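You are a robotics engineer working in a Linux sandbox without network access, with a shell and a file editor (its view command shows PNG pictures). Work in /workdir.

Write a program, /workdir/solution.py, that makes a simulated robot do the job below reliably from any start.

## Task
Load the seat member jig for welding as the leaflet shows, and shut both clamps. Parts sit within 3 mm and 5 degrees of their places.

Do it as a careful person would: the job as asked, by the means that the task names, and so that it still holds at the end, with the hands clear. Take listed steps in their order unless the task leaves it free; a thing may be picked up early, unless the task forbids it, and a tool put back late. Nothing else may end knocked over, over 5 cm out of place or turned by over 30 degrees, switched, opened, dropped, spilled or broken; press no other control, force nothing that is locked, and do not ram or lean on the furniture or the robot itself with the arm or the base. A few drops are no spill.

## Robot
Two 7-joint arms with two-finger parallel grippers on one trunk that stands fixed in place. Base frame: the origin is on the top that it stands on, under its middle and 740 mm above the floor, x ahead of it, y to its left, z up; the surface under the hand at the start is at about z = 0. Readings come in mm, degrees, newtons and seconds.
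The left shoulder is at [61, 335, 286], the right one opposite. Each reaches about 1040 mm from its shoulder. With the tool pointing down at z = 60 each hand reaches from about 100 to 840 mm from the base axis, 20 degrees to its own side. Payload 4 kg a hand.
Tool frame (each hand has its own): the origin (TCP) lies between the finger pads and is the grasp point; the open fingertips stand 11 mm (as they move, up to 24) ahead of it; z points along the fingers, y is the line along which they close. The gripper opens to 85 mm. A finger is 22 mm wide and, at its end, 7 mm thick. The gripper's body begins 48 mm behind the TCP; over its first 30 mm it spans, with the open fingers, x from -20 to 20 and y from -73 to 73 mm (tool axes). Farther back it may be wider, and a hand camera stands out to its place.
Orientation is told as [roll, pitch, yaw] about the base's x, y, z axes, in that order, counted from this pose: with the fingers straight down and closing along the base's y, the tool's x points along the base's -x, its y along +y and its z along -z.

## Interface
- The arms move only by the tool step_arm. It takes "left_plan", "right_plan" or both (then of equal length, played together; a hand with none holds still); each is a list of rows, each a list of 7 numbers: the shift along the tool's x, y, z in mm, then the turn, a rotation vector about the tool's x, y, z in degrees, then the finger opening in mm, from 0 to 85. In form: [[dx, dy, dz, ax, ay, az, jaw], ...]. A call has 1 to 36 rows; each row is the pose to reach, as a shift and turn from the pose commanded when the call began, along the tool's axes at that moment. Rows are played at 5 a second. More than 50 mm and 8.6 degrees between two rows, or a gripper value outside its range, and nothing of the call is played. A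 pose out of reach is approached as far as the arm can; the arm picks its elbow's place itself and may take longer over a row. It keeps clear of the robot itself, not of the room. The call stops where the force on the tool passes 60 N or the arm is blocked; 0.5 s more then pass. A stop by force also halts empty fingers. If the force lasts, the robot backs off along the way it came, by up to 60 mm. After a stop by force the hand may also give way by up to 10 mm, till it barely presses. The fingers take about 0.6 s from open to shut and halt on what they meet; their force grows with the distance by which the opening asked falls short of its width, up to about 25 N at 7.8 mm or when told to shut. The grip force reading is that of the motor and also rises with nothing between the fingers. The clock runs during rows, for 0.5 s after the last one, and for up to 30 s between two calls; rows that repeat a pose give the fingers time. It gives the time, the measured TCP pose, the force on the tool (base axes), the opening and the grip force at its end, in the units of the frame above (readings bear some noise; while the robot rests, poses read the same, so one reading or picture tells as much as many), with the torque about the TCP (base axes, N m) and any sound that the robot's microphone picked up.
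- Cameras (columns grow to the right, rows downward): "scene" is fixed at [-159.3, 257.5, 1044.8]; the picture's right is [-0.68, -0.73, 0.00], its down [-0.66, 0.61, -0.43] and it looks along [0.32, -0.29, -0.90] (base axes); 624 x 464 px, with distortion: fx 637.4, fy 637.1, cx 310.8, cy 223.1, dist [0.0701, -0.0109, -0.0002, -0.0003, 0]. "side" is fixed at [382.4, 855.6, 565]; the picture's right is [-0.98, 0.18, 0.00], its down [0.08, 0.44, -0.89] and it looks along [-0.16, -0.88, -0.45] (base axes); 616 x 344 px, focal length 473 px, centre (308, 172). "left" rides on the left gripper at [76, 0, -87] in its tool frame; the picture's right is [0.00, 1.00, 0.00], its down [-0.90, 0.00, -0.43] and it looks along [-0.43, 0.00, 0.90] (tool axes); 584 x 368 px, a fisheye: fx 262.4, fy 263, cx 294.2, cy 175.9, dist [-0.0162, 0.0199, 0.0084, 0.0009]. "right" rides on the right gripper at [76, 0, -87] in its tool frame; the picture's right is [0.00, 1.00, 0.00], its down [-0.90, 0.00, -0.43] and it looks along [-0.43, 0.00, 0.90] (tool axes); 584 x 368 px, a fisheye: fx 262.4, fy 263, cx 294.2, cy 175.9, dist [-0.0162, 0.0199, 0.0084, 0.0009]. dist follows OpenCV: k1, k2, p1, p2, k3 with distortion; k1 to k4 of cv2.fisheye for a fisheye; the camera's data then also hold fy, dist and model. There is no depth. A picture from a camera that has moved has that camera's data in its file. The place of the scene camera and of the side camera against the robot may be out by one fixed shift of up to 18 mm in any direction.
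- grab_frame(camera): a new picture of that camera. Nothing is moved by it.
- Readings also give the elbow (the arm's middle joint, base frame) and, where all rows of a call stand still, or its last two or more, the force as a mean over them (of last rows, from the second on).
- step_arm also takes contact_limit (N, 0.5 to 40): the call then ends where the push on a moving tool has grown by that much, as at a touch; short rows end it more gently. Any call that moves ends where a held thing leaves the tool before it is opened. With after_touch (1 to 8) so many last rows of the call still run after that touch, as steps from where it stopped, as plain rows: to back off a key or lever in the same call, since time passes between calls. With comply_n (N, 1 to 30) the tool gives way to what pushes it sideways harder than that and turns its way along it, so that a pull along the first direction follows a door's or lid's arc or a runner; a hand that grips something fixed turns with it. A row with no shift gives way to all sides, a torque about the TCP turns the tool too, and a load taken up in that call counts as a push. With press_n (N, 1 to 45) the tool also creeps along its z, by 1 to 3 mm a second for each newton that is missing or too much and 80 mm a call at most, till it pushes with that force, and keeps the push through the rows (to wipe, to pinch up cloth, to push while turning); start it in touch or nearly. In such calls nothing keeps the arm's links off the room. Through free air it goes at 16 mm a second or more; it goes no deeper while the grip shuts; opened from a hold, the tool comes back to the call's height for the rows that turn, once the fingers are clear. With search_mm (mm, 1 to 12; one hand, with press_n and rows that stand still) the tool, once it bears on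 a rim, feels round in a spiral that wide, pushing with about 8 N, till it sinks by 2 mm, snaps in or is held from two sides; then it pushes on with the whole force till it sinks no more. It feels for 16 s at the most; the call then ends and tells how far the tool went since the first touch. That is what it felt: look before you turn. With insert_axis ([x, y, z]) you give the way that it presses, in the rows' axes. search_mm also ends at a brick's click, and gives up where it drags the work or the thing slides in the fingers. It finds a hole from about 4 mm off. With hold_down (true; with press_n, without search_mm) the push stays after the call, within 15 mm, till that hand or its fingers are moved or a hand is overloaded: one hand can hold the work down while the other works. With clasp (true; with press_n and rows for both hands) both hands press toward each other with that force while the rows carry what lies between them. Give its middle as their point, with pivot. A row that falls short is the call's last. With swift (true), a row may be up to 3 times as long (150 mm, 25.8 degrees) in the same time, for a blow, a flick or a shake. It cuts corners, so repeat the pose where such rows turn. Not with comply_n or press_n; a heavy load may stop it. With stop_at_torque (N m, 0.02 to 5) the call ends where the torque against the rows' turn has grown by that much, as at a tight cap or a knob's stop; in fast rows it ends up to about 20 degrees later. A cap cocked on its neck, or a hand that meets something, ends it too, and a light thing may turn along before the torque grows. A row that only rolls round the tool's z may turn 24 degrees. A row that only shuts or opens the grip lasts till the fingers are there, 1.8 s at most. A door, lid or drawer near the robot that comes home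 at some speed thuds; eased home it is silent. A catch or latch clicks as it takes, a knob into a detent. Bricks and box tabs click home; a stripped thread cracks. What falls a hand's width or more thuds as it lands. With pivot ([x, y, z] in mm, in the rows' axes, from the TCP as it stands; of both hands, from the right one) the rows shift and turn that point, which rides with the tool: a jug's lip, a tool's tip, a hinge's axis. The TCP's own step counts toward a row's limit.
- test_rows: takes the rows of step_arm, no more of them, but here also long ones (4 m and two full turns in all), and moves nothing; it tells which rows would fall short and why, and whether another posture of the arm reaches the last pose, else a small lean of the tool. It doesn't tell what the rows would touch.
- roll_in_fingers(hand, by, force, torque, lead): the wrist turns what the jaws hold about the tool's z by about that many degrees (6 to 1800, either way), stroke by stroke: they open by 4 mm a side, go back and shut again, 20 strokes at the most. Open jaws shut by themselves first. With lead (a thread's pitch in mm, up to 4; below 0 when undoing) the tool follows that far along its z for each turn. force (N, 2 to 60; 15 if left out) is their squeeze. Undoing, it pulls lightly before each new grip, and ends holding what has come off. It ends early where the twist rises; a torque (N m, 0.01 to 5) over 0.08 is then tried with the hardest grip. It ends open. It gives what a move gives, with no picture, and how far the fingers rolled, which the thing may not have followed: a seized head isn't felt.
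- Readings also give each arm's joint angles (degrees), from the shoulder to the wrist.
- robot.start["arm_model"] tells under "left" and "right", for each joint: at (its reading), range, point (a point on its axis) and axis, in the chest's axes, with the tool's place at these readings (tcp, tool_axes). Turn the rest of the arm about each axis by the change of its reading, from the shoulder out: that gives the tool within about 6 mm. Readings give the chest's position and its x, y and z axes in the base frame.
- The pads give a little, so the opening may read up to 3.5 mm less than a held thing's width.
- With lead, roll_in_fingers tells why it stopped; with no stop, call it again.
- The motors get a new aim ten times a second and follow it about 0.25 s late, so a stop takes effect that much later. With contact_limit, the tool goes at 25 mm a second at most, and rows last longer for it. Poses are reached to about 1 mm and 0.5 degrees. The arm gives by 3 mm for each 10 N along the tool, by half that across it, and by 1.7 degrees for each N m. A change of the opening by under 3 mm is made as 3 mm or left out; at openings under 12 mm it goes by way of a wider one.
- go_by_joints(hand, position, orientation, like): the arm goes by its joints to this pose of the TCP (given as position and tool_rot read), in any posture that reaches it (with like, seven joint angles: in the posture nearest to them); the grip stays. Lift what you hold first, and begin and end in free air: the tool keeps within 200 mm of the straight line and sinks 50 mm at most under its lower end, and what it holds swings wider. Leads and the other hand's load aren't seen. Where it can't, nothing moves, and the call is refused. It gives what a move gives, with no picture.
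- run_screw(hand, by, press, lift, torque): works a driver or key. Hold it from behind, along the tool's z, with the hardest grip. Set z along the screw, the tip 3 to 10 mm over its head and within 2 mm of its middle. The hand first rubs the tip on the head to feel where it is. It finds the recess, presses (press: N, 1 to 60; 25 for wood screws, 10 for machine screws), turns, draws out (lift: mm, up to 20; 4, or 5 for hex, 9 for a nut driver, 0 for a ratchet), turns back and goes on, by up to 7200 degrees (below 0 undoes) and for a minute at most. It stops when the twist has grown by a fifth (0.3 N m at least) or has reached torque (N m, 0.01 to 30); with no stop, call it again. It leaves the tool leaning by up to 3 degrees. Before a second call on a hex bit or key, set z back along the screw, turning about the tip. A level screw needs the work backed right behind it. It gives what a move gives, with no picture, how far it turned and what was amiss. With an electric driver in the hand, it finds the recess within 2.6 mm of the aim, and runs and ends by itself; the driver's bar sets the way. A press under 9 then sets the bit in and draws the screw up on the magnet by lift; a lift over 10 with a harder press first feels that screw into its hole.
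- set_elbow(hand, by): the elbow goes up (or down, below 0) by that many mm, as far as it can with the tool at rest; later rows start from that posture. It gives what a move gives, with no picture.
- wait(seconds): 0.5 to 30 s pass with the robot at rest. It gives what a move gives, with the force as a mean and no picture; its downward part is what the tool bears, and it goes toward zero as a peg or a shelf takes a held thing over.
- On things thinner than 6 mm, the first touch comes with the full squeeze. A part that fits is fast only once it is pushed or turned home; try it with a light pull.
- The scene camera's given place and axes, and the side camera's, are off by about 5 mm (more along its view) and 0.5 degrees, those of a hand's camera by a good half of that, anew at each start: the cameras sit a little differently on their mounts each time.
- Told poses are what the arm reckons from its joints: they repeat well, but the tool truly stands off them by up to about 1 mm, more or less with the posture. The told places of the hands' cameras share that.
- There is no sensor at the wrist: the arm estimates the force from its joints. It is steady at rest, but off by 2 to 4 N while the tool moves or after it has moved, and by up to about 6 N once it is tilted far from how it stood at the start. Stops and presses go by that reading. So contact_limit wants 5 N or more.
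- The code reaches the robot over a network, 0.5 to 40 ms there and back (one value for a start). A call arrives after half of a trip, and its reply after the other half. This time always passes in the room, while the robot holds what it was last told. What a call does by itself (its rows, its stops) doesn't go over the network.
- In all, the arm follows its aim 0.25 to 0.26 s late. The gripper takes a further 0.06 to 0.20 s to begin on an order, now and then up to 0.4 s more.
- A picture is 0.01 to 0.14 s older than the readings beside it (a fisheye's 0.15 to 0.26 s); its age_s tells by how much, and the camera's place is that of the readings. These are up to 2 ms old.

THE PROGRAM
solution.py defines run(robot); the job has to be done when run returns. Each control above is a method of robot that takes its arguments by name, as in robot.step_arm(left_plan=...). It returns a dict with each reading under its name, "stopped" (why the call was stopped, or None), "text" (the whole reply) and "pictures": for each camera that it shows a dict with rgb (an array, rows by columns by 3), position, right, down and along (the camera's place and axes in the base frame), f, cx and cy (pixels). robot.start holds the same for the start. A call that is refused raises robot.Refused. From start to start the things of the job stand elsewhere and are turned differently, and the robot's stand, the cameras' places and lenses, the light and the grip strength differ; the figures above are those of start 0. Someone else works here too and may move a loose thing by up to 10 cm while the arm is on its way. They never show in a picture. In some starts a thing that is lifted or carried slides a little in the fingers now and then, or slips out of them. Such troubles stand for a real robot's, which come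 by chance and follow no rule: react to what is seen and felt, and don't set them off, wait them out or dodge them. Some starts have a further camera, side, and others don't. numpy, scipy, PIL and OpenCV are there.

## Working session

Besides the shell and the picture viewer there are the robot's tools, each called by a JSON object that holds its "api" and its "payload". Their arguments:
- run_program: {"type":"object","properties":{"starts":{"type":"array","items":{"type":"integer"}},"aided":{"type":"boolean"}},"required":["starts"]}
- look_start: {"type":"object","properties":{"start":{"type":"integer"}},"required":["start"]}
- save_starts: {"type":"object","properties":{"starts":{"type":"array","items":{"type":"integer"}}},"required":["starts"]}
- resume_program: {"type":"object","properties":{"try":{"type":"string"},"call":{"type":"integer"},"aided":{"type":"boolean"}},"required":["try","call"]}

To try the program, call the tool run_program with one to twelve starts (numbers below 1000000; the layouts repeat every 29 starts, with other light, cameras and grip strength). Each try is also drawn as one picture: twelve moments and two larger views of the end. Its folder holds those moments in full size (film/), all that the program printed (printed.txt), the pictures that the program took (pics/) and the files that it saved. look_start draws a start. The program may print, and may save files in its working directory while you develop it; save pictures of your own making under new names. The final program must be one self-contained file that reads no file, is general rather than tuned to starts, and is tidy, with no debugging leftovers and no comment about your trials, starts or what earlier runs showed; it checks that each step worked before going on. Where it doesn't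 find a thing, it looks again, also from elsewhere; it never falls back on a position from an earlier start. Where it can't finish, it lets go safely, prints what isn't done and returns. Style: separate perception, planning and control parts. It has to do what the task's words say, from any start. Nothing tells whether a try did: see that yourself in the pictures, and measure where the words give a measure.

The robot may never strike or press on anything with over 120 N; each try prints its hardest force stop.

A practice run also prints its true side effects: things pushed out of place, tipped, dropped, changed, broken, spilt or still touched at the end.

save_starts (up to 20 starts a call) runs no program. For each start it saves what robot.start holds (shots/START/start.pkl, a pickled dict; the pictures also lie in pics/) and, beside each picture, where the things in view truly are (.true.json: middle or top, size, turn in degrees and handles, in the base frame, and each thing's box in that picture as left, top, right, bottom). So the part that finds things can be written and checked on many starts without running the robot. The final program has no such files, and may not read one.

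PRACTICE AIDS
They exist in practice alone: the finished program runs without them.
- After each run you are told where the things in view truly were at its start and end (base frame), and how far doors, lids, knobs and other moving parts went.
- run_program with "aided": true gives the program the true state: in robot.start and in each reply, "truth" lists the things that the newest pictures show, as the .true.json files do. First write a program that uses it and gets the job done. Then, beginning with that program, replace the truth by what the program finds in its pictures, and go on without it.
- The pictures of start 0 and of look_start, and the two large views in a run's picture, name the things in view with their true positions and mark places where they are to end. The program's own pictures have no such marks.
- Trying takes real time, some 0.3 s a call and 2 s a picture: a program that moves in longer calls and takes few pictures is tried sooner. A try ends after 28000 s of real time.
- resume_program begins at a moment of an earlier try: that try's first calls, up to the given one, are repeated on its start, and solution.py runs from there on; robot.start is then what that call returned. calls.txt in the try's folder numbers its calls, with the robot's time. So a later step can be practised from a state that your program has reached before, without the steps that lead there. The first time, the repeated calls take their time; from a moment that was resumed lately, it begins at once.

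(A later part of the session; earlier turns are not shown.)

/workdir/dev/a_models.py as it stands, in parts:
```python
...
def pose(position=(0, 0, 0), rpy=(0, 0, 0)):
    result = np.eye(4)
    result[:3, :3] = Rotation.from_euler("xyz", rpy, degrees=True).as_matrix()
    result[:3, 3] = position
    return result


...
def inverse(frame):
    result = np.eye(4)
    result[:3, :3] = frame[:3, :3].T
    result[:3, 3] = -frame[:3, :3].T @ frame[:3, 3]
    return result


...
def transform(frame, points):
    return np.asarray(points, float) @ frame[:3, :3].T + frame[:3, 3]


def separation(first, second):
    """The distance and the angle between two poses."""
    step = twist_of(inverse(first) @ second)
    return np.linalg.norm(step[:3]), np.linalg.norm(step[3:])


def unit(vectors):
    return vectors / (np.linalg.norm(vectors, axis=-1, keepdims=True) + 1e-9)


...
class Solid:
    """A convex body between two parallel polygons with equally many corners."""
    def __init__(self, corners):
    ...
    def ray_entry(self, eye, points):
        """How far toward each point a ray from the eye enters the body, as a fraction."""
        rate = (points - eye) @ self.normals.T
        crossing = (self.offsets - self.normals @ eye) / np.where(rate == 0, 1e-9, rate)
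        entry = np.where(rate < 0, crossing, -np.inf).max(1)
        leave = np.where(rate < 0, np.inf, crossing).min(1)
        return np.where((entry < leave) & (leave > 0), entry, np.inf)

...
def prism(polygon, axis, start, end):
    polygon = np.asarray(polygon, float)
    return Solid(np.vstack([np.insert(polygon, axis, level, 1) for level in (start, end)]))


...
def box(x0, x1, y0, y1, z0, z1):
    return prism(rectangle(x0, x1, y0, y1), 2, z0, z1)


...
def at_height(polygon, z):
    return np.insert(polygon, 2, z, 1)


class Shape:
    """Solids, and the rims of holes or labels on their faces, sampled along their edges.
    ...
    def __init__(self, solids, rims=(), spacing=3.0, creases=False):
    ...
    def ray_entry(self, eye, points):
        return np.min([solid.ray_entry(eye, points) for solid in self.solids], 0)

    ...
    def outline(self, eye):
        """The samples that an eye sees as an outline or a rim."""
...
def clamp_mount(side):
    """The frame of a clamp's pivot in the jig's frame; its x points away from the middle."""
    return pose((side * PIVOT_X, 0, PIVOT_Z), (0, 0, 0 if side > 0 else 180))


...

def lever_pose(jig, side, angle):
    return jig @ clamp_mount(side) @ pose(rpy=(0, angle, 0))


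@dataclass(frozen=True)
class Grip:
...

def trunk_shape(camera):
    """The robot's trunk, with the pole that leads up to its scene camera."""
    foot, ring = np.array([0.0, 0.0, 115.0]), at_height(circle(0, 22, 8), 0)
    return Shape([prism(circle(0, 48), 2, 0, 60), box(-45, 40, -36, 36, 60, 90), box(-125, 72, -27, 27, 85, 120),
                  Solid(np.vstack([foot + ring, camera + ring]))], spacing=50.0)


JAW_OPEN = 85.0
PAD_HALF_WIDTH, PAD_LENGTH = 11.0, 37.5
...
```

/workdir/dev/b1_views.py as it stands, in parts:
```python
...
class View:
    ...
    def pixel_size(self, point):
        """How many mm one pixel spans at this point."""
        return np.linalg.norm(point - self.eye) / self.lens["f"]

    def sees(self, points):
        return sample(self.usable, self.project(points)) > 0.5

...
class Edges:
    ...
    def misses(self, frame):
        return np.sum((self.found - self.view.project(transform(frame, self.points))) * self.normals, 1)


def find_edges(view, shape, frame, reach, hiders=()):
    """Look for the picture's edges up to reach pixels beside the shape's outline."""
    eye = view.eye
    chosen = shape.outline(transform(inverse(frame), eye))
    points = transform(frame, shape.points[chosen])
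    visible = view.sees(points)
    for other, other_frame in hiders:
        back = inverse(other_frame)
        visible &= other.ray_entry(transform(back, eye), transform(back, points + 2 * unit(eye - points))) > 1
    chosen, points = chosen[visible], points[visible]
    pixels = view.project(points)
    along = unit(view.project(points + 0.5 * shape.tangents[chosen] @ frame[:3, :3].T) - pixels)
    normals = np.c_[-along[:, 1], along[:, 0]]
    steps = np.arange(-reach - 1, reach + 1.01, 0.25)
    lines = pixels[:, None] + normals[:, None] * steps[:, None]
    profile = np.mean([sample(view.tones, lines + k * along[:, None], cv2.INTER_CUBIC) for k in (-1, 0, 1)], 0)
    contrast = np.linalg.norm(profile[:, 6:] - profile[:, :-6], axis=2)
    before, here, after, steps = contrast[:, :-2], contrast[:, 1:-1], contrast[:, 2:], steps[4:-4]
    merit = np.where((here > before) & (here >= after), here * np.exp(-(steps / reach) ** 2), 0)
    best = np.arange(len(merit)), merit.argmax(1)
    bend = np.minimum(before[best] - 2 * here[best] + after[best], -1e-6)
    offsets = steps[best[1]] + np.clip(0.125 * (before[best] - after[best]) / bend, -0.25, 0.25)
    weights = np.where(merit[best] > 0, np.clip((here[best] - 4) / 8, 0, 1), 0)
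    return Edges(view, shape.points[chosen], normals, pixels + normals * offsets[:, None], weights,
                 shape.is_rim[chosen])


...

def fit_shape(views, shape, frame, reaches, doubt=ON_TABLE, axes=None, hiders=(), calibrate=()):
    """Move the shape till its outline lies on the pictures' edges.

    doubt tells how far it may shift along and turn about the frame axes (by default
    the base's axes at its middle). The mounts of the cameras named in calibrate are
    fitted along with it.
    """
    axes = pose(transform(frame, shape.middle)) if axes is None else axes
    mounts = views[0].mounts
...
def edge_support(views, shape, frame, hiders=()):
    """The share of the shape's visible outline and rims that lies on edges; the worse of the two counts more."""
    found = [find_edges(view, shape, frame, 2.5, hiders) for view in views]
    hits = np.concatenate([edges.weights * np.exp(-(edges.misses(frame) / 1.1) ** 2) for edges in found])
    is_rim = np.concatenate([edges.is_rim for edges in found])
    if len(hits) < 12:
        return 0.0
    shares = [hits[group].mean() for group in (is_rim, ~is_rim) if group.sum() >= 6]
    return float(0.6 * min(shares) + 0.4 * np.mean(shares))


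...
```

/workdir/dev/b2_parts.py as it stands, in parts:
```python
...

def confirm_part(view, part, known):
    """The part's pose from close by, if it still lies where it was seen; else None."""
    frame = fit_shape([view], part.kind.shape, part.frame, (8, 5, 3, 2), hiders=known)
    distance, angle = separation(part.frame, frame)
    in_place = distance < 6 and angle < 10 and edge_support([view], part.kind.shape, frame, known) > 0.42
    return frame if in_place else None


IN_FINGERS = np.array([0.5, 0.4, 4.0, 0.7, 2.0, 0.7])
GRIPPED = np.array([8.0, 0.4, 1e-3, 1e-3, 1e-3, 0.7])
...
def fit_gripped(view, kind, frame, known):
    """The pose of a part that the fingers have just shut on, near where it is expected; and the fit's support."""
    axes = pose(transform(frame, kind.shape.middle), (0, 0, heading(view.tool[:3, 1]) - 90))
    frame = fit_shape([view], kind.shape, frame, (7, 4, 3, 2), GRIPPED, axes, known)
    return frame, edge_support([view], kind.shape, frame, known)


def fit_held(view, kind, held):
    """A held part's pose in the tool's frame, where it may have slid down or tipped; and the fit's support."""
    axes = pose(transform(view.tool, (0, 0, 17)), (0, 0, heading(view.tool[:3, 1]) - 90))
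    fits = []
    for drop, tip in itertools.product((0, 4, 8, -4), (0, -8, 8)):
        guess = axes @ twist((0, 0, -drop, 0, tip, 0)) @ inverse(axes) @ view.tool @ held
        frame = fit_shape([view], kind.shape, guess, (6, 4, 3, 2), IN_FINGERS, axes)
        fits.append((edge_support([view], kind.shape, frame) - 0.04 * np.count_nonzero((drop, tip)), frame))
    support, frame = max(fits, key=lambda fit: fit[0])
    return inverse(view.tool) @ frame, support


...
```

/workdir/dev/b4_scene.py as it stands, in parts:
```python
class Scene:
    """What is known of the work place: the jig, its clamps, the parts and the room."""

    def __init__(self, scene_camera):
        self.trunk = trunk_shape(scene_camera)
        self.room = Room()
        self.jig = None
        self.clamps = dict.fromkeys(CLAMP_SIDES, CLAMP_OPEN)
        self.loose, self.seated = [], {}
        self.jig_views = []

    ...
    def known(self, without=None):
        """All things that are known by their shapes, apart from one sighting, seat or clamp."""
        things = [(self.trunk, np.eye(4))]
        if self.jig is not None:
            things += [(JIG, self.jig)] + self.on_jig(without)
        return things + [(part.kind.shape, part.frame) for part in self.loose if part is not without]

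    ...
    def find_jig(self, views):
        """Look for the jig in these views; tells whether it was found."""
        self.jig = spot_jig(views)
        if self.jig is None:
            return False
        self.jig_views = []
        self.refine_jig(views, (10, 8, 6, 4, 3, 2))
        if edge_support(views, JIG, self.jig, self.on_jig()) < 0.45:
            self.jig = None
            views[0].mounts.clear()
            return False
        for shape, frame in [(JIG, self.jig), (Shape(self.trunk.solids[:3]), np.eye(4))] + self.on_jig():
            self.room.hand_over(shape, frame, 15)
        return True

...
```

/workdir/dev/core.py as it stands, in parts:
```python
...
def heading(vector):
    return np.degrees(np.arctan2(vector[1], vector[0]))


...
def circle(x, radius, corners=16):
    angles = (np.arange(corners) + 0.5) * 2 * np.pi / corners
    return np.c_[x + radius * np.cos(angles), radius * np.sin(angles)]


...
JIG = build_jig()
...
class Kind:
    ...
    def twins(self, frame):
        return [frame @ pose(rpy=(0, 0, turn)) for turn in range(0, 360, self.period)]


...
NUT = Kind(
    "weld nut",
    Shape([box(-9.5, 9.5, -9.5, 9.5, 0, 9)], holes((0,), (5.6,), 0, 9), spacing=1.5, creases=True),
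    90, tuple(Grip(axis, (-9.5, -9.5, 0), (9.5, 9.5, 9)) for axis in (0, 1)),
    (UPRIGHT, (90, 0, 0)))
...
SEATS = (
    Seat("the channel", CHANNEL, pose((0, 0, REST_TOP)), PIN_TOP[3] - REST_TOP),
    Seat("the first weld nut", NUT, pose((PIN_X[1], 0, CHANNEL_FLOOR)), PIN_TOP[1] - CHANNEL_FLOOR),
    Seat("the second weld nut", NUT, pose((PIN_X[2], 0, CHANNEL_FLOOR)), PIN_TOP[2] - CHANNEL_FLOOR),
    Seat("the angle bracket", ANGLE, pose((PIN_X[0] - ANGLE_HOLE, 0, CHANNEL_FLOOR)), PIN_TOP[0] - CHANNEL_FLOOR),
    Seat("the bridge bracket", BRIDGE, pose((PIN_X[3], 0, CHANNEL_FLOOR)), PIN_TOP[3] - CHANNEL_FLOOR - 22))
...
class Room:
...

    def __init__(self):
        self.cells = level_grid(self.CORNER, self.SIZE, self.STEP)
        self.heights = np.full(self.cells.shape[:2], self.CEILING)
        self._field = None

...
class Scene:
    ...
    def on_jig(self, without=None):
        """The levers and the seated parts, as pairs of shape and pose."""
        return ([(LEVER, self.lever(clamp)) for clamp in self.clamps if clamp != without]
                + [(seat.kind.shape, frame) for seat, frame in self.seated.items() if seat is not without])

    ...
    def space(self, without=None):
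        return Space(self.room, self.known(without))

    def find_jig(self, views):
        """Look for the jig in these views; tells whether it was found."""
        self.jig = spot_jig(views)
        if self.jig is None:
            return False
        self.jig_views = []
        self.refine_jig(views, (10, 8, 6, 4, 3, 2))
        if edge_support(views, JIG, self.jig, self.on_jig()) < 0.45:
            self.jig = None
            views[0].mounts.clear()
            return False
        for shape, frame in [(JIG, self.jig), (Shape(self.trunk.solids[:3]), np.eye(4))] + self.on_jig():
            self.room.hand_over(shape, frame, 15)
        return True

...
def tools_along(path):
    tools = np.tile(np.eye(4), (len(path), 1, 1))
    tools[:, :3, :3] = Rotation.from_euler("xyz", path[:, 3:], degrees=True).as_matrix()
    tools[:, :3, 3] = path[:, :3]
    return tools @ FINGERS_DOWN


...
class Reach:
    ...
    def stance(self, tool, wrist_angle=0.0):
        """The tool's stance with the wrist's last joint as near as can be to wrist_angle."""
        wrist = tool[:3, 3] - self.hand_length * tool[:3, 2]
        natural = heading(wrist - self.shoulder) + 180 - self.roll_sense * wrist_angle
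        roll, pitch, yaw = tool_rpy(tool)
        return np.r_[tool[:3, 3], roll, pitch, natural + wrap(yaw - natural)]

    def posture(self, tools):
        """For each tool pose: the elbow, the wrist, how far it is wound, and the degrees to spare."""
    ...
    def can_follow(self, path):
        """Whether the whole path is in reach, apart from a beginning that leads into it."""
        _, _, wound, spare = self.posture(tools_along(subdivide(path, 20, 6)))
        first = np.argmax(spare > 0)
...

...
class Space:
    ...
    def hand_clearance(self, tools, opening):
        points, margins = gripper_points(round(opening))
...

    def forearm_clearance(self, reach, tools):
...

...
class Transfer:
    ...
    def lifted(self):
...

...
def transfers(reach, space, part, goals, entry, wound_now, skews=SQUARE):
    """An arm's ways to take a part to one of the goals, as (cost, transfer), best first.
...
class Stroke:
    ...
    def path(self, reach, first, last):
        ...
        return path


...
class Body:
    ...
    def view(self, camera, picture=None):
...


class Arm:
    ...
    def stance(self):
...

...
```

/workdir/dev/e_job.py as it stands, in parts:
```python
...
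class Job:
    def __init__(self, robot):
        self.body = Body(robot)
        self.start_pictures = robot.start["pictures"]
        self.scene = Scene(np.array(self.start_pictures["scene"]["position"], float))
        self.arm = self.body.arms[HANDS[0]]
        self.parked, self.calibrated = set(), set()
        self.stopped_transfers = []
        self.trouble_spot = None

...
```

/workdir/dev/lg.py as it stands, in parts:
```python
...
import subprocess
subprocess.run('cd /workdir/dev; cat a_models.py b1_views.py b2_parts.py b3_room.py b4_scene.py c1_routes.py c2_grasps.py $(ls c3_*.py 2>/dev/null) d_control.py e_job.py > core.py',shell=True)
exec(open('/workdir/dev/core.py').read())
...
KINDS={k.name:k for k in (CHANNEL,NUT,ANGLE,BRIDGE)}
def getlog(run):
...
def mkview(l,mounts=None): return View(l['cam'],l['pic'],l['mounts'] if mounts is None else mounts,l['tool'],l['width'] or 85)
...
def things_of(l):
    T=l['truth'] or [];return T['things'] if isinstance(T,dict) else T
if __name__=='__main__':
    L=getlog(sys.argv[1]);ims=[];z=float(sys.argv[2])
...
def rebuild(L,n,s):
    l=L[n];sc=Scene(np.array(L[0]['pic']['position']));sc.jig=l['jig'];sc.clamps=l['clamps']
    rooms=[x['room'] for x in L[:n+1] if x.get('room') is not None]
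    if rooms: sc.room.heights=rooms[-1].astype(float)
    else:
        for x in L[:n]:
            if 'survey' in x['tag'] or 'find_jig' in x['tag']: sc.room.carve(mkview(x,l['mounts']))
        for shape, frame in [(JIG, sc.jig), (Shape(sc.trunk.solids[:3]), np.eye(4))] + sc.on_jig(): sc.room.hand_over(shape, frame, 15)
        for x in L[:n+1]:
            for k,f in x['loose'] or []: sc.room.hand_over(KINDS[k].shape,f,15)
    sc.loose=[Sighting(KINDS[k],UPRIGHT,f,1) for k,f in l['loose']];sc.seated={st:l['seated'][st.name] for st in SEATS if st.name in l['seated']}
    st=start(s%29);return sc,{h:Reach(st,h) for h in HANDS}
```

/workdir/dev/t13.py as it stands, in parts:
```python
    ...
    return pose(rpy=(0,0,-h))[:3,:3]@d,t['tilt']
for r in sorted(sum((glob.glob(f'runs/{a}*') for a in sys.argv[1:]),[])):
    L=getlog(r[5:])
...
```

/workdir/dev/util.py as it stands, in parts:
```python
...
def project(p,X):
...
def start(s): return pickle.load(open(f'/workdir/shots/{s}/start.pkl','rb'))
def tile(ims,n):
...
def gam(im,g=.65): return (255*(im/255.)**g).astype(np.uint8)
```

View /workdir/pics/a.png

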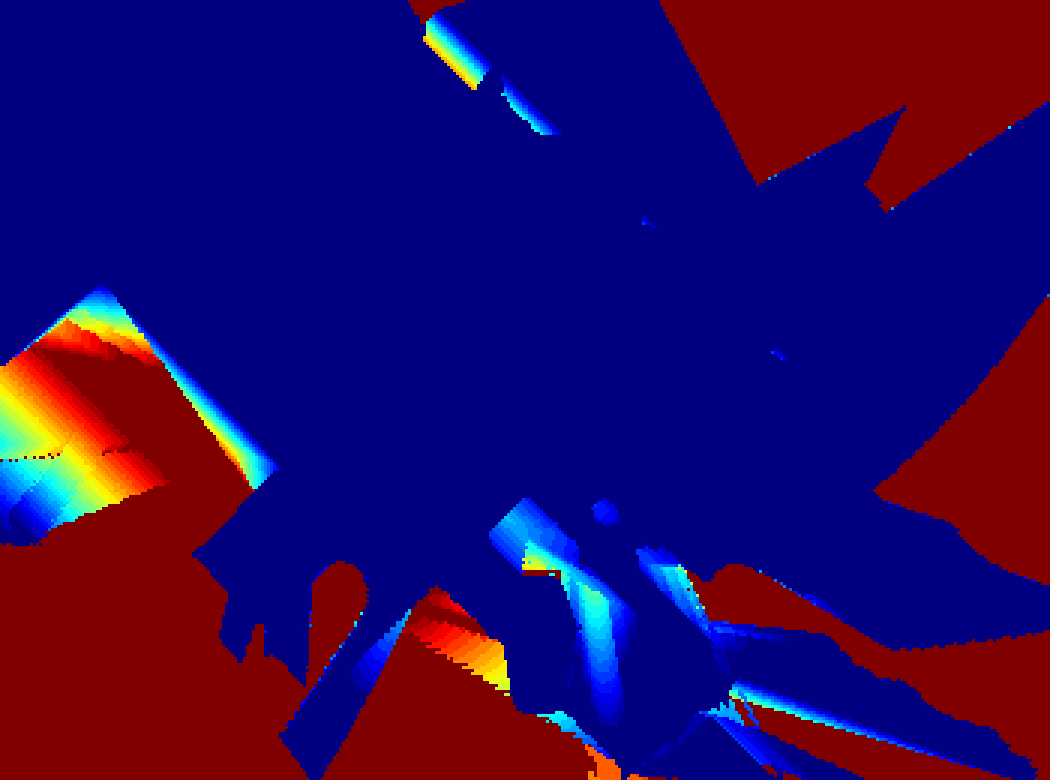

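```bash
cd /workdir; cat > dev/t14.py <<'E'
import sys;sys.path.insert(0,'dev')
from lg import *
L=getlog('012_start7');sc,R=rebuild(L,20,7);part=[p for p in sc.loose if p.kind is NUT][0]
sc.seated[SEATS[1]]=sc.jig@SEATS[1].place
r=R['left'];sp=sc.space(part);t=time.time()
c,tr=next(transfers(r,sp,part,NUT.twins(sc.jig@SEATS[2].place),SEATS[2].entry,0))
a,b=r.stance(tr.lifted),r.stance(tr.above);a[2]=b[2]=150
for s in np.linspace(a,b,8):
    T=tools_along(s[None]);print(s,*[np.round(x) for x in r.posture(T)],sp.hand_clearance(T,19),sp.forearm_clearance(r,T))
print(r.can_follow(np.array([a,b])))
a=r.stance(tr.lifted);print(a,r.posture(tools_along(a[None])),r.posture(tr.lifted[None]))
E
python dev/t14.py
```

```text
[386.6   14.52 150.    -0.   -12.    78.57] [[210. 149. 635.]] [[374. -49. 453.]] [46.] [49.] 17.0 28.0
[393.83  71.6  150.     0.   -12.    86.63] [[214. 180. 648.]] [[390.   7. 453.]] [43.] [45.] 17.0 14.43839289575888
[401.06 128.67 150.     0.   -12.    94.68] [[217. 210. 657.]] [[406.  65. 453.]] [42.] [40.] 17.0 -22.804161452676155
[408.28 185.75 150.     0.   -12.   102.74] [[220. 238. 664.]] [[422. 123. 453.]] [41.] [37.] 17.0 -65.76037137384361
[415.51 242.83 150.     0.   -12.   110.8 ] [[225. 266. 668.]] [[438. 183. 453.]] [41.] [35.] 17.0 -25.919732885968823
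[422.74 299.9  150.     0.   -12.   118.85] [[231. 293. 669.]] [[454. 244. 453.]] [42.] [34.] 17.0 18.821859257343533
[429.97 356.98 150.     0.   -12.   126.91] [[239. 319. 667.]] [[469. 306. 453.]] [43.] [35.] 17.0 28.0
[437.2  414.06 150.     0.   -12.   134.97] [[249. 347. 662.]] [[483. 369. 453.]] [43.] [38.] 17.0 28.0
True
[386.6   14.52  86.75  -0.   -12.    78.57] (array([[231.1 , 123.69, 610.34]]), array([[373.85, -48.55, 389.48]]), array([43.5]), array([45.54])) (array([[231.1 , 123.69, 610.34]]), array([[373.85, -48.55, 389.48]]), array([43.5]), array([45.54]))
```

```bash
cd /workdir; python - <<'E'
import sys;sys.path.insert(0,'dev')
from util import *
for s in range(29):
    p=start(s)['pictures'];print(s,np.round(p['scene']['position']),end='; ')
ims=[]
for s in (7,9,3,1): 
    p=start(s)['pictures'];ims+=[p['scene']['rgb'][:,:,::-1]]+([p['side']['rgb'][:,:,::-1]] if 'side' in p else [])
cv2.imwrite('pics/a.png',tile(ims,3))
E
```

```text
0 [-159.  258. 1045.]; 1 [ 746.   33. 1037.]; 2 [792. 208. 998.]; 3 [760. 134. 999.]; 4 [-96. -38. 998.]; 5 [769. 234. 993.]; 6 [ 694.   75. 1053.]; 7 [ 838.  357. 1017.]; 8 [ -33.  238. 1029.]; 9 [ 781.  148. 1004.]; 10 [-139.   99. 1063.]; 11 [611. -75. 952.]; 12 [ -94.  -34. 1128.]; 13 [-240.  230. 1107.]; 14 [-165.  152. 1341.]; 15 [875. 289. 922.]; 16 [-148.  109. 1132.]; 17 [ 771.  298. 1053.]; 18 [ 916.  268. 1360.]; 19 [-227.   87. 1450.]; 20 [ 720.   67. 1014.]; 21 [ -25.  196. 1004.]; 22 [ 880.  127. 1011.]; 23 [ 705.  125. 1014.]; 24 [-159.  288. 1298.]; 25 [886. 170. 975.]; 26 [742.  96. 990.]; 27 [664. -15. 950.]; 28 [ -84.   11. 1086.]; 
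```

View /workdir/pics/a.png

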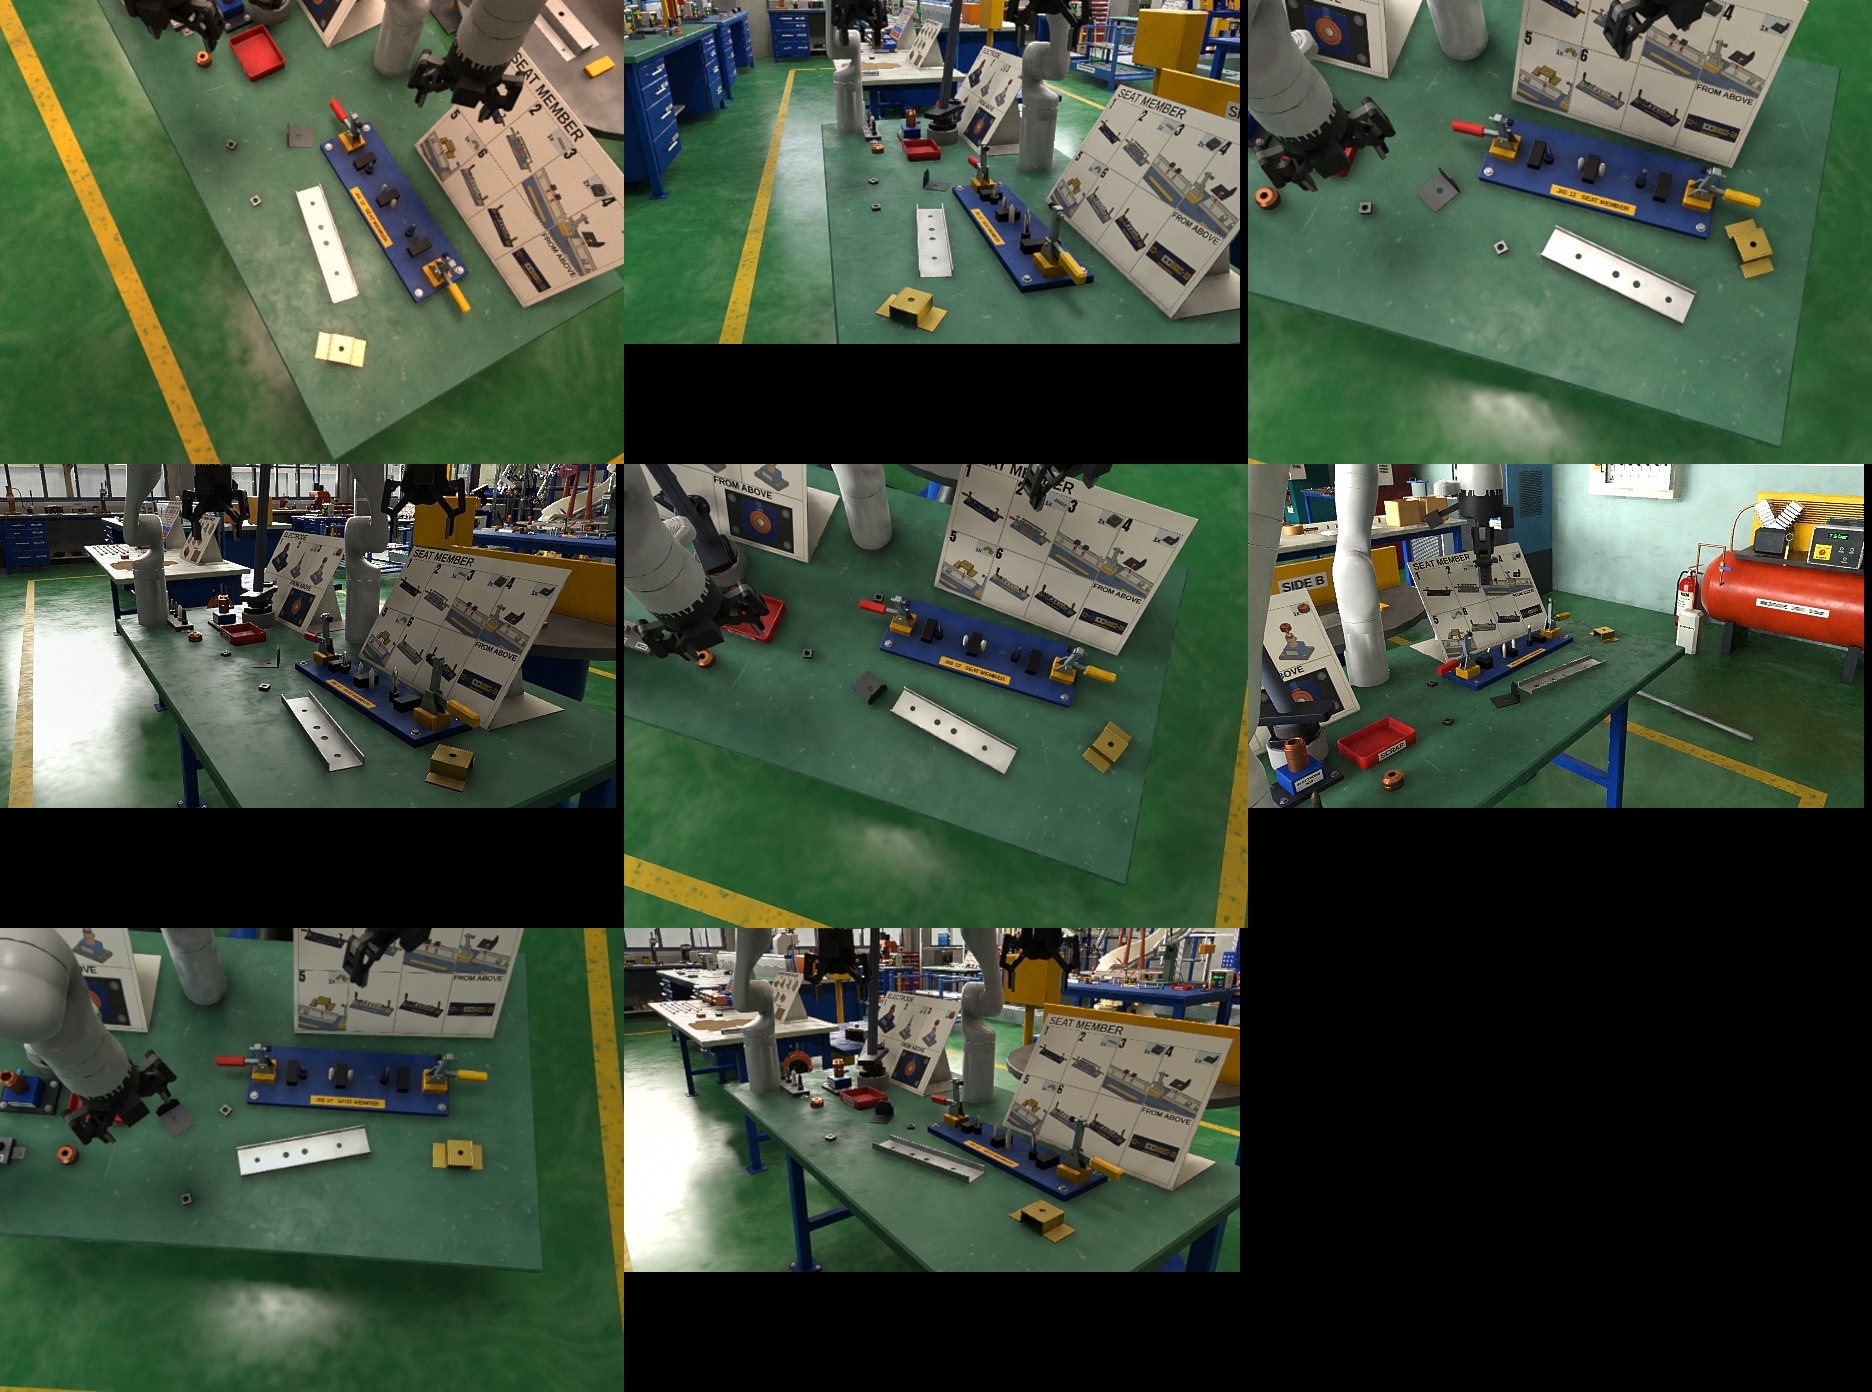

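```bash
cd /workdir; python - <<'E'
import sys;sys.path.insert(0,'dev')
from util import *
ims=[]
for s,c in ((7,'side'),(9,'side'),(1,'side'),(0,'side'),(0,'scene'),(8,'scene'),(3,'scene'),(13,'scene'),(4,'scene'),(12,'side'),(16,'side'),(28,'scene')): 
    p=start(s)['pictures'].get(c)
    if p is None: continue
    im=gam(p['rgb'][:,:,::-1].copy(),.8)
    for z in range(100,1100,25):
        u=project(p,np.array([0,0,z]))
        if abs(u).max()<2000: cv2.circle(im,tuple(u.astype(int)),2,(0,0,255) if z%100 else (0,255,255),-1)
    cv2.putText(im,f'{s} {np.round(p["position"])}',(5,15),0,.5,(0,255,255));ims.append(im)
cv2.imwrite('pics/a.png',tile(ims,3))
E
```

```text
(no output)
```

View /workdir/pics/a.png

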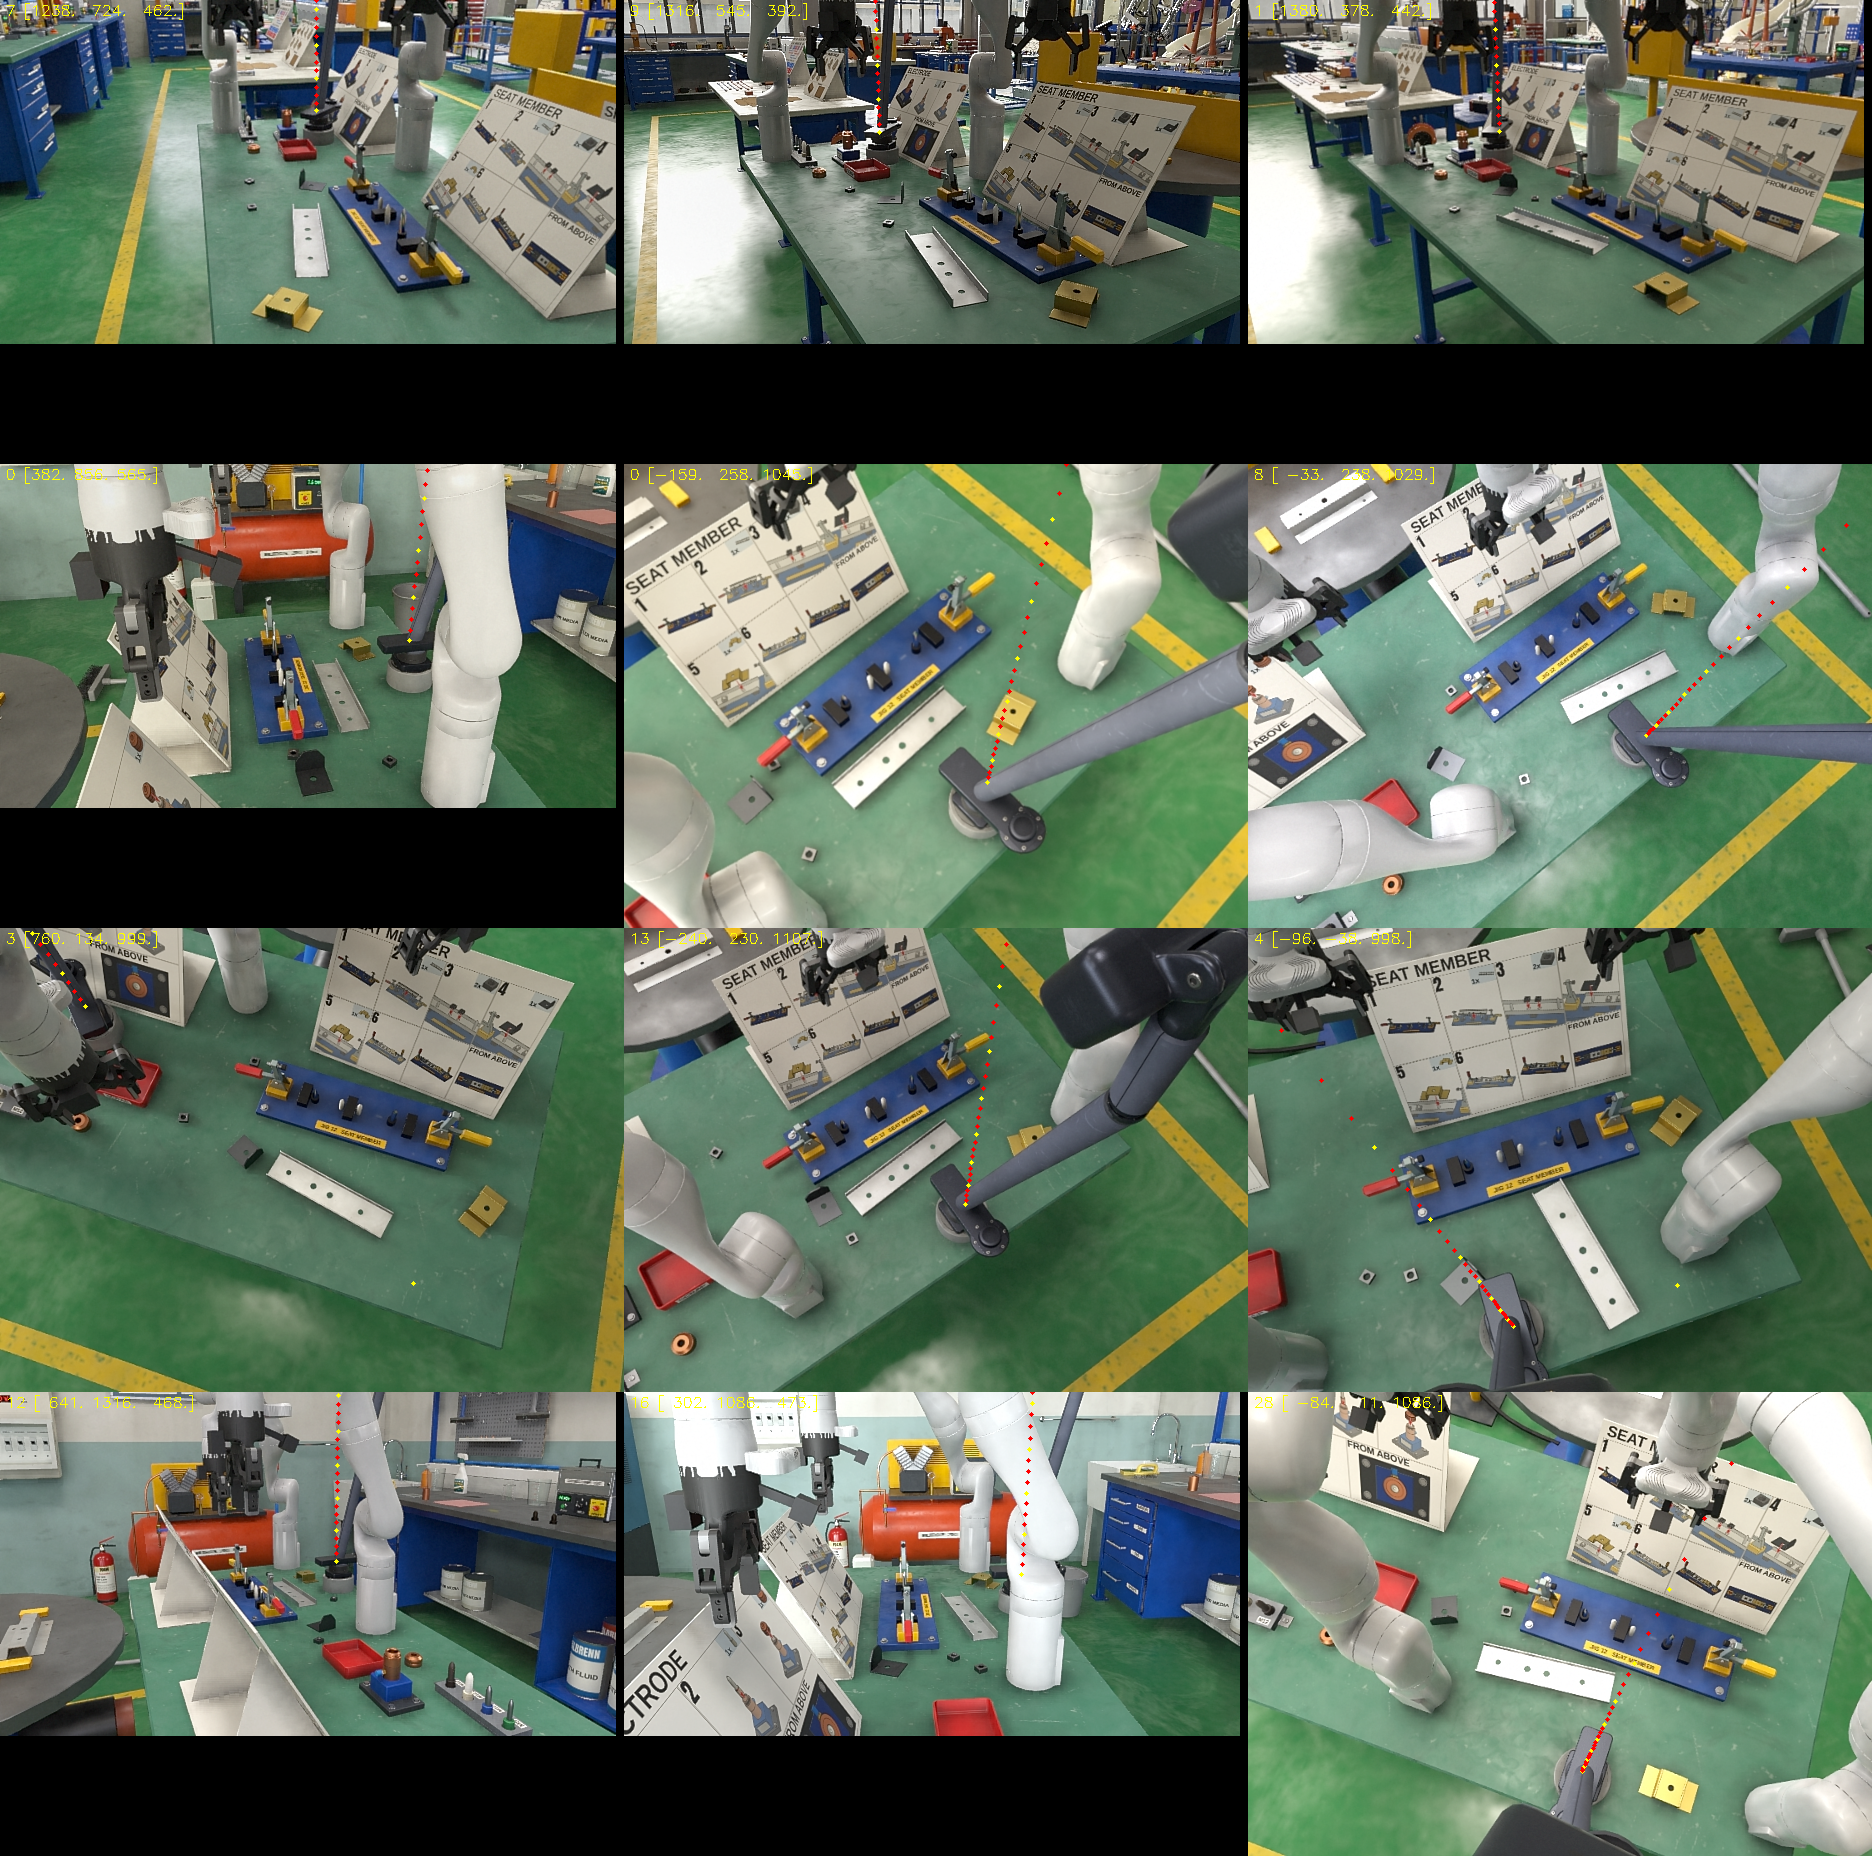

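```bash
cd /workdir; python - <<'E'
import sys;sys.path.insert(0,'dev')
from util import *
from scipy.optimize import least_squares
for s,c,px in ((13,'scene',(501,177)),(13,'scene',(420,232)),(13,'scene',(560,90)),(13,'scene',(450,60)),(0,'scene',(600,215)),(0,'scene',(450,287)),(8,'scene',(600,279)),(0,'side',(437,100)),(16,'side',(443,15))):
    p=start(s)['pictures'][c];r=least_squares(lambda q:project(p,np.array([q[0],0,q[1]]))-px,[-50,400]);print(s,r.x.round())
E
```

```text
13 [-151.  721.]
13 [-109.  529.]
13 [-152.  828.]
13 [-74. 774.]
0 [-151.  679.]
0 [-92. 425.]
8 [-126.  610.]
0 [-42. 269.]
16 [-80. 492.]
```

```bash
cd /workdir/dev; python - <<'E'
def sub(f,a,b):
    s=open(f).read();assert a in s,(f,a);open(f,'w').write(s.replace(a,b,1))
s=open('a_models.py').read();a=s.index('def trunk_shape');b=s.index('JAW_OPEN = 85.0')
s=s[:a]+'''# The robot's trunk: its foot, and the mast that leans back from it with the head on top.
TRUNK_FOOT = [prism(circle(0, 48), 2, 0, 60), box(-45, 40, -36, 36, 60, 90), box(-125, 72, -27, 27, 85, 120)]
TRUNK = Shape(TRUNK_FOOT + [Solid(np.vstack([at_height(circle(0, 24, 8), 115), at_height(circle(-160, 24, 8), 740)])),
                            box(-190, -40, -80, 80, 730, 880)], spacing=50.0)

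'''+s[b:]
s=s.replace('''

def lever_pose(jig, side, angle):
    return jig @ clamp_mount(side) @ pose(rpy=(0, angle, 0))
''','')
open('a_models.py','w').write(s)
f='b4_scene.py'
sub(f,'''    def __init__(self, scene_camera):
        self.trunk = trunk_shape(scene_camera)
''','''    def __init__(self):
''')
sub(f,'[(self.trunk, np.eye(4))]','[(TRUNK, np.eye(4))]')
sub(f,'Shape(self.trunk.solids[:3])','Shape(TRUNK_FOOT)')
sub('e_job.py','Scene(np.array(self.start_pictures["scene"]["position"], float))','Scene()')
sub('lg.py',"Scene(np.array(L[0]['pic']['position']))",'Scene()')
sub('lg.py',"Shape(sc.trunk.solids[:3])",'Shape(TRUNK_FOOT)')
f='b1_views.py'
sub(f,'''def find_edges(view, shape, frame, reach, hiders=()):
    """Look for the picture's edges up to reach pixels beside the shape's outline."""
    eye = view.eye
    chosen = shape.outline(transform(inverse(frame), eye))
    points = transform(frame, shape.points[chosen])
    visible = view.sees(points)
    for other, other_frame in hiders:
        back = inverse(other_frame)
        visible &= other.ray_entry(transform(back, eye), transform(back, points + 2 * unit(eye - points))) > 1
    chosen, points = chosen[visible], points[visible]
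''','''def outline_in_view(view, shape, frame, hiders):
    """The samples on the shape's outline in this view, and which of them nothing hides."""
    eye = view.eye
    chosen = shape.outline(transform(inverse(frame), eye))
    points = transform(frame, shape.points[chosen])
    visible = view.sees(points)
    for other, other_frame in hiders:
        back = inverse(other_frame)
        visible &= other.ray_entry(transform(back, eye), transform(back, points + 2 * unit(eye - points))) > 1
    return chosen, visible


def find_edges(view, shape, frame, reach, hiders=()):
    """Look for the picture's edges up to reach pixels beside the shape's outline."""
    chosen, visible = outline_in_view(view, shape, frame, hiders)
    chosen = chosen[visible]
    points = transform(frame, shape.points[chosen])
''')
sub(f,'''    hits = np.concatenate([edges.weights * np.exp(-(edges.misses(frame) / 1.1) ** 2) for edges in found])
''','''    slack = lambda edges: np.hypot(1.0, 0.45 / edges.view.pixel_size(frame[:3, 3]))
    hits = np.concatenate([edges.weights * np.exp(-(edges.misses(frame) / slack(edges)) ** 2) for edges in found])
''')
f='b2_parts.py'
s=open(f).read();a=s.index('def confirm_part');b=s.index('IN_FINGERS =')
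s=s[:a]+'''def is_hidden(view, kind, frame, known):
    return outline_in_view(view, kind.shape, frame, known)[1].mean() < 0.45


def confirm_part(view, part, known):
    """The part's pose from close by; None if the view shows that it is no longer where it was seen."""
    if is_hidden(view, part.kind, part.frame, known):
        return part.frame
    frame = fit_shape([view], part.kind.shape, part.frame, (8, 5, 3, 2), hiders=known)
    distance, angle = separation(part.frame, frame)
    in_place = distance < 6 and angle < 10 and edge_support([view], part.kind.shape, frame, known) > 0.35
    return frame if in_place else None


'''+s[b:]
s=s.replace('''    """The pose of a part that the fingers have just shut on, near where it is expected; and the fit's support."""
''','''    """The pose of a part that the fingers have just shut on; None if it isn't near where it is expected."""
    if is_hidden(view, kind, frame, known):
        return frame
''').replace('''GRIPPED, axes, known)
    return frame, edge_support([view], kind.shape, frame, known)
''','''GRIPPED, axes, known)
    return frame if edge_support([view], kind.shape, frame, known) > 0.25 else None
''').replace('0.04 * np.count_nonzero','0.07 * np.count_nonzero')
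open(f,'w').write(s)
E
cd ..; cat > dev/t15.py <<'E'
import sys;sys.path.insert(0,'dev')
from lg import *
import glob
def known_of(l,skip):
    sc=Scene();sc.jig=l['jig'];sc.clamps=l['clamps'];sc.seated={st:l['seated'][st.name] for st in SEATS if st.name in l['seated']}
    return sc.known()
if __name__=='__main__':
  for r in sorted(sum((glob.glob(f'runs/{a}*') for a in sys.argv[1:]),[])):
    L=getlog(r[5:]);o={}
    for n,l in enumerate(L):
        if 'seen' in l and l['tag'].endswith('take'):
            k=KINDS[l['kind']];v=mkview(l);kn=known_of(l,0);f=fit_shape([v],k.shape,l['seen'],(4,2),hiders=kn)
            o.setdefault(k.name[:5],[]).append(f"{'g' if 'expected' in l else 'c'}{edge_support([v],k.shape,f,kn):.2f}/{outline_in_view(v,k.shape,f,kn)[1].mean():.1f}")
    print(r[9:],*[k+' '+' '.join(v) for k,v in o.items()])
E
python dev/t15.py 012
```

```text
start3 chann c0.93/0.7 g0.96/0.4 weld  c0.49/0.4 c0.70/1.0 g0.77/0.6 c0.21/0.3 c0.42/0.5 g0.90/0.4 angle c0.86/1.0 g0.85/0.7 bridg c0.84/1.0 g0.86/0.6
start5 chann c0.91/0.7 g0.95/0.4 weld  c0.50/1.0 g0.65/0.5 c0.51/1.0 g0.61/0.5 angle c0.65/1.0 g0.85/0.8 c0.89/0.9 g0.89/0.6 bridg c0.84/1.0 g0.87/0.6
start6 chann c0.95/0.7 g0.97/0.4 weld  c0.62/1.0 g0.76/0.5 c0.63/1.0 g0.72/0.5 angle c0.85/1.0 g0.94/0.7 c0.76/1.0 g0.88/0.6 bridg c0.83/1.0 g0.71/0.6
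start7 chann c0.94/0.7 g0.92/0.4 weld  c0.81/1.0 g0.73/0.6 c0.60/1.0 g0.61/0.5 c0.69/1.0 g0.78/0.6 c0.75/1.0 g0.68/0.5 c0.70/1.0 g0.67/0.6 c0.78/1.0 g0.71/0.5 c0.68/1.0 g0.82/0.6
start8 chann c0.95/0.8 g0.93/0.4 weld  c0.65/1.0 g0.81/0.6 c0.62/1.0 c0.56/1.0 g0.62/0.5 c0.68/1.0 g0.84/0.3 angle c0.73/1.0 g0.79/0.6 bridg c0.89/1.0 g0.84/0.6
start9 chann c0.91/0.7 g0.93/0.4 weld  c0.75/1.0 g0.78/0.5 c0.62/1.0 g0.67/0.6 angle c0.75/1.0 g0.63/0.6 bridg c0.87/1.0 g0.76/0.9
```

```bash
cd /workdir/dev; python - <<'E'
s=open('b1_views.py').read();a=s.index('def outline_in_view');b=s.index('    pixels = view.project(points)\n    along')
s=s[:a]+'''def find_edges(view, shape, frame, reach, hiders=()):
    """Look for the picture's edges up to reach pixels beside the shape's outline."""
    eye = view.eye
    chosen = shape.outline(transform(inverse(frame), eye))
    points = transform(frame, shape.points[chosen])
    visible = view.sees(points)
    for other, other_frame in hiders:
        back = inverse(other_frame)
        visible &= other.ray_entry(transform(back, eye), transform(back, points + 2 * unit(eye - points))) > 1
    chosen, points = chosen[visible], points[visible]
'''+s[b:]
open('b1_views.py','w').write(s)
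s=open('b2_parts.py').read()
s=s.replace('''    return outline_in_view(view, kind.shape, frame, known)[1].mean() < 0.45
''','''    """Whether other things hide much of a part from this view."""
    seen, in_picture = (len(find_edges(view, kind.shape, frame, 2, hiders).points) for hiders in (known, ()))
    return seen <= 0.6 * in_picture
''')
open('b2_parts.py','w').write(s)
E
cd ..; cat > dev/t16.py <<'E'
import sys;sys.path.insert(0,'dev')
from t15 import *
def err(l,kind,f):
    m=transform(f,kind.shape.middle);T=[t for t in things_of(l) if kind.name in t['name']]
    t=min(T,key=lambda t:np.linalg.norm(m-t['centre']));d=np.array(t['centre'])-m;h=heading(l['tool'][:3,1])-90
    return (pose(rpy=(0,0,-h))[:3,:3]@d)[:2]
for r in sorted(sum((glob.glob(f'runs/{a}*') for a in sys.argv[1:]),[])):
    L=getlog(r[5:]);base=[l for l in L if 'survey' in l['tag'] or 'find_jig' in l['tag'] or 'calibrate' in l['tag']]
    mounts={k:m.copy() for k,m in L[-1]['mounts'].items()};jig=L[-1]['jig']
    def report(name):
        E={'c':[],'g':[]}
        for l in L:
            if 'seen' in l and l['tag'].endswith('take') and l['cam']=='left':
                k=KINDS[l['kind']];v=mkview(l,mounts);kn=known_of(l,0)
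                if is_hidden(v,k,l['seen'],kn): continue
                f=fit_shape([v],k.shape,l['seen'],(4,2,2),hiders=kn);E['g' if 'expected' in l else 'c'].append(err(l,k,f))
        print(r[9:],name,mounts['left'],jig[:2,3],'hover',np.mean(E['c'],0),'grip',np.mean(E['g'],0))
    report('as run')
    close=[l for l in L if l['tag'].endswith('load') and l['seated'] is not None][:3]
    V=[mkview(l,mounts) for l in base]
    sc=Scene();sc.jig=jig;hid=sc.on_jig()
    _f=find_edges;extra={}
    for l in close:
        v=mkview(l,mounts);V.append(v);extra[id(v)]=known_of(l,0)[2:]+[(KINDS[l['kind']].shape,l['seen'])]
    import lg
    lg.find_edges=lambda v,s,f,r,h=(): _f(v,s,f,r,extra.get(id(v),h))
    jig=fit_shape(V,JIG,jig,(3,2,2,2),hiders=hid,calibrate=tuple(mounts));lg.find_edges=_f
    report('close ')
E
python dev/t16.py 012
```

```text
start3 as run [ 0.99  1.34 -0.01  0.03  0.09  0.12] [434.43 413.22] hover [-1.04 -0.35] grip [-1.09 -0.45]Traceback (most recent call last):
  File "/workdir/dev/t16.py", line 24, in <module>
    v=mkview(l,mounts);V.append(v);extra[id(v)]=known_of(l,0)[2:]+[(KINDS[l['kind']].shape,l['seen'])]
                                                                                           ~^^^^^^^^
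KeyError: 'seen'
```

```bash
cd /workdir; sed -i "s/close=\[l for l in L if l\['tag'\].endswith('load') and l\['seated'\] is not None\]\[:3\]/close=[l for l in L if l['tag']=='load' and 'seen' in l][:3]/" dev/t16.py; python dev/t16.py 012
```

```text
start3 as run [ 0.99  1.34 -0.01  0.03  0.09  0.12] [434.43 413.22] hover [-1.04 -0.35] grip [-1.09 -0.45]
start3 close  [ 0.69  1.26 -0.35  0.01  0.13  0.12] [434.52 413.24] hover [-1.01 -0.17] grip [-1.07 -0.26]
start5 as run [ 3.17  0.61 -2.81 -0.32  0.22  0.13] [435.02 412.88] hover [-0.6  0.1] grip [-1.02  0.09]
start5 close  [ 3.2  -0.33 -3.38 -0.5   0.19  0.13] [434.97 412.9 ] hover [-0.22  0.17] grip [-0.51  0.12]
start6 as run [ 1.2   0.4  -6.46 -0.04 -0.01  0.04] [434.97 413.15] hover [-1.03 -0.7 ] grip [-0.95 -0.64]
start6 close  [ 0.81  0.22 -6.64 -0.07  0.05  0.04] [435.   413.11] hover [-0.93 -0.48] grip [-0.83 -0.39]
start7 as run [-3.25  0.26 -7.27  0.04  0.34  0.21] [434.47 414.05] hover [-0.42  0.02] grip [-0.7   0.22]
start7 close  [-3.28 -0.   -7.25 -0.01  0.35  0.24] [434.53 414.  ] hover [-0.31  0.02] grip [-0.52  0.24]
start8 as run [ 3.73  3.23 -8.14 -0.24 -0.09 -0.06] [284.89  -0.21] hover [-0.42  0.7 ] grip [-1.1   0.69]
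start8 close  [ 3.9   3.33 -8.1  -0.22 -0.11 -0.07] [284.98  -0.22] hover [-0.45  0.59] grip [-1.15  0.56]
start9 as run [-1.76  2.32 -2.77  0.05  0.14 -0.07] [435.14 413.28] hover [-0.3  -0.37] grip [-0.94 -0.46]
start9 close  [-1.97  2.11 -2.98  0.01  0.17 -0.05] [435.25 413.36] hover [-0.21 -0.24] grip [-0.79 -0.3 ]
```

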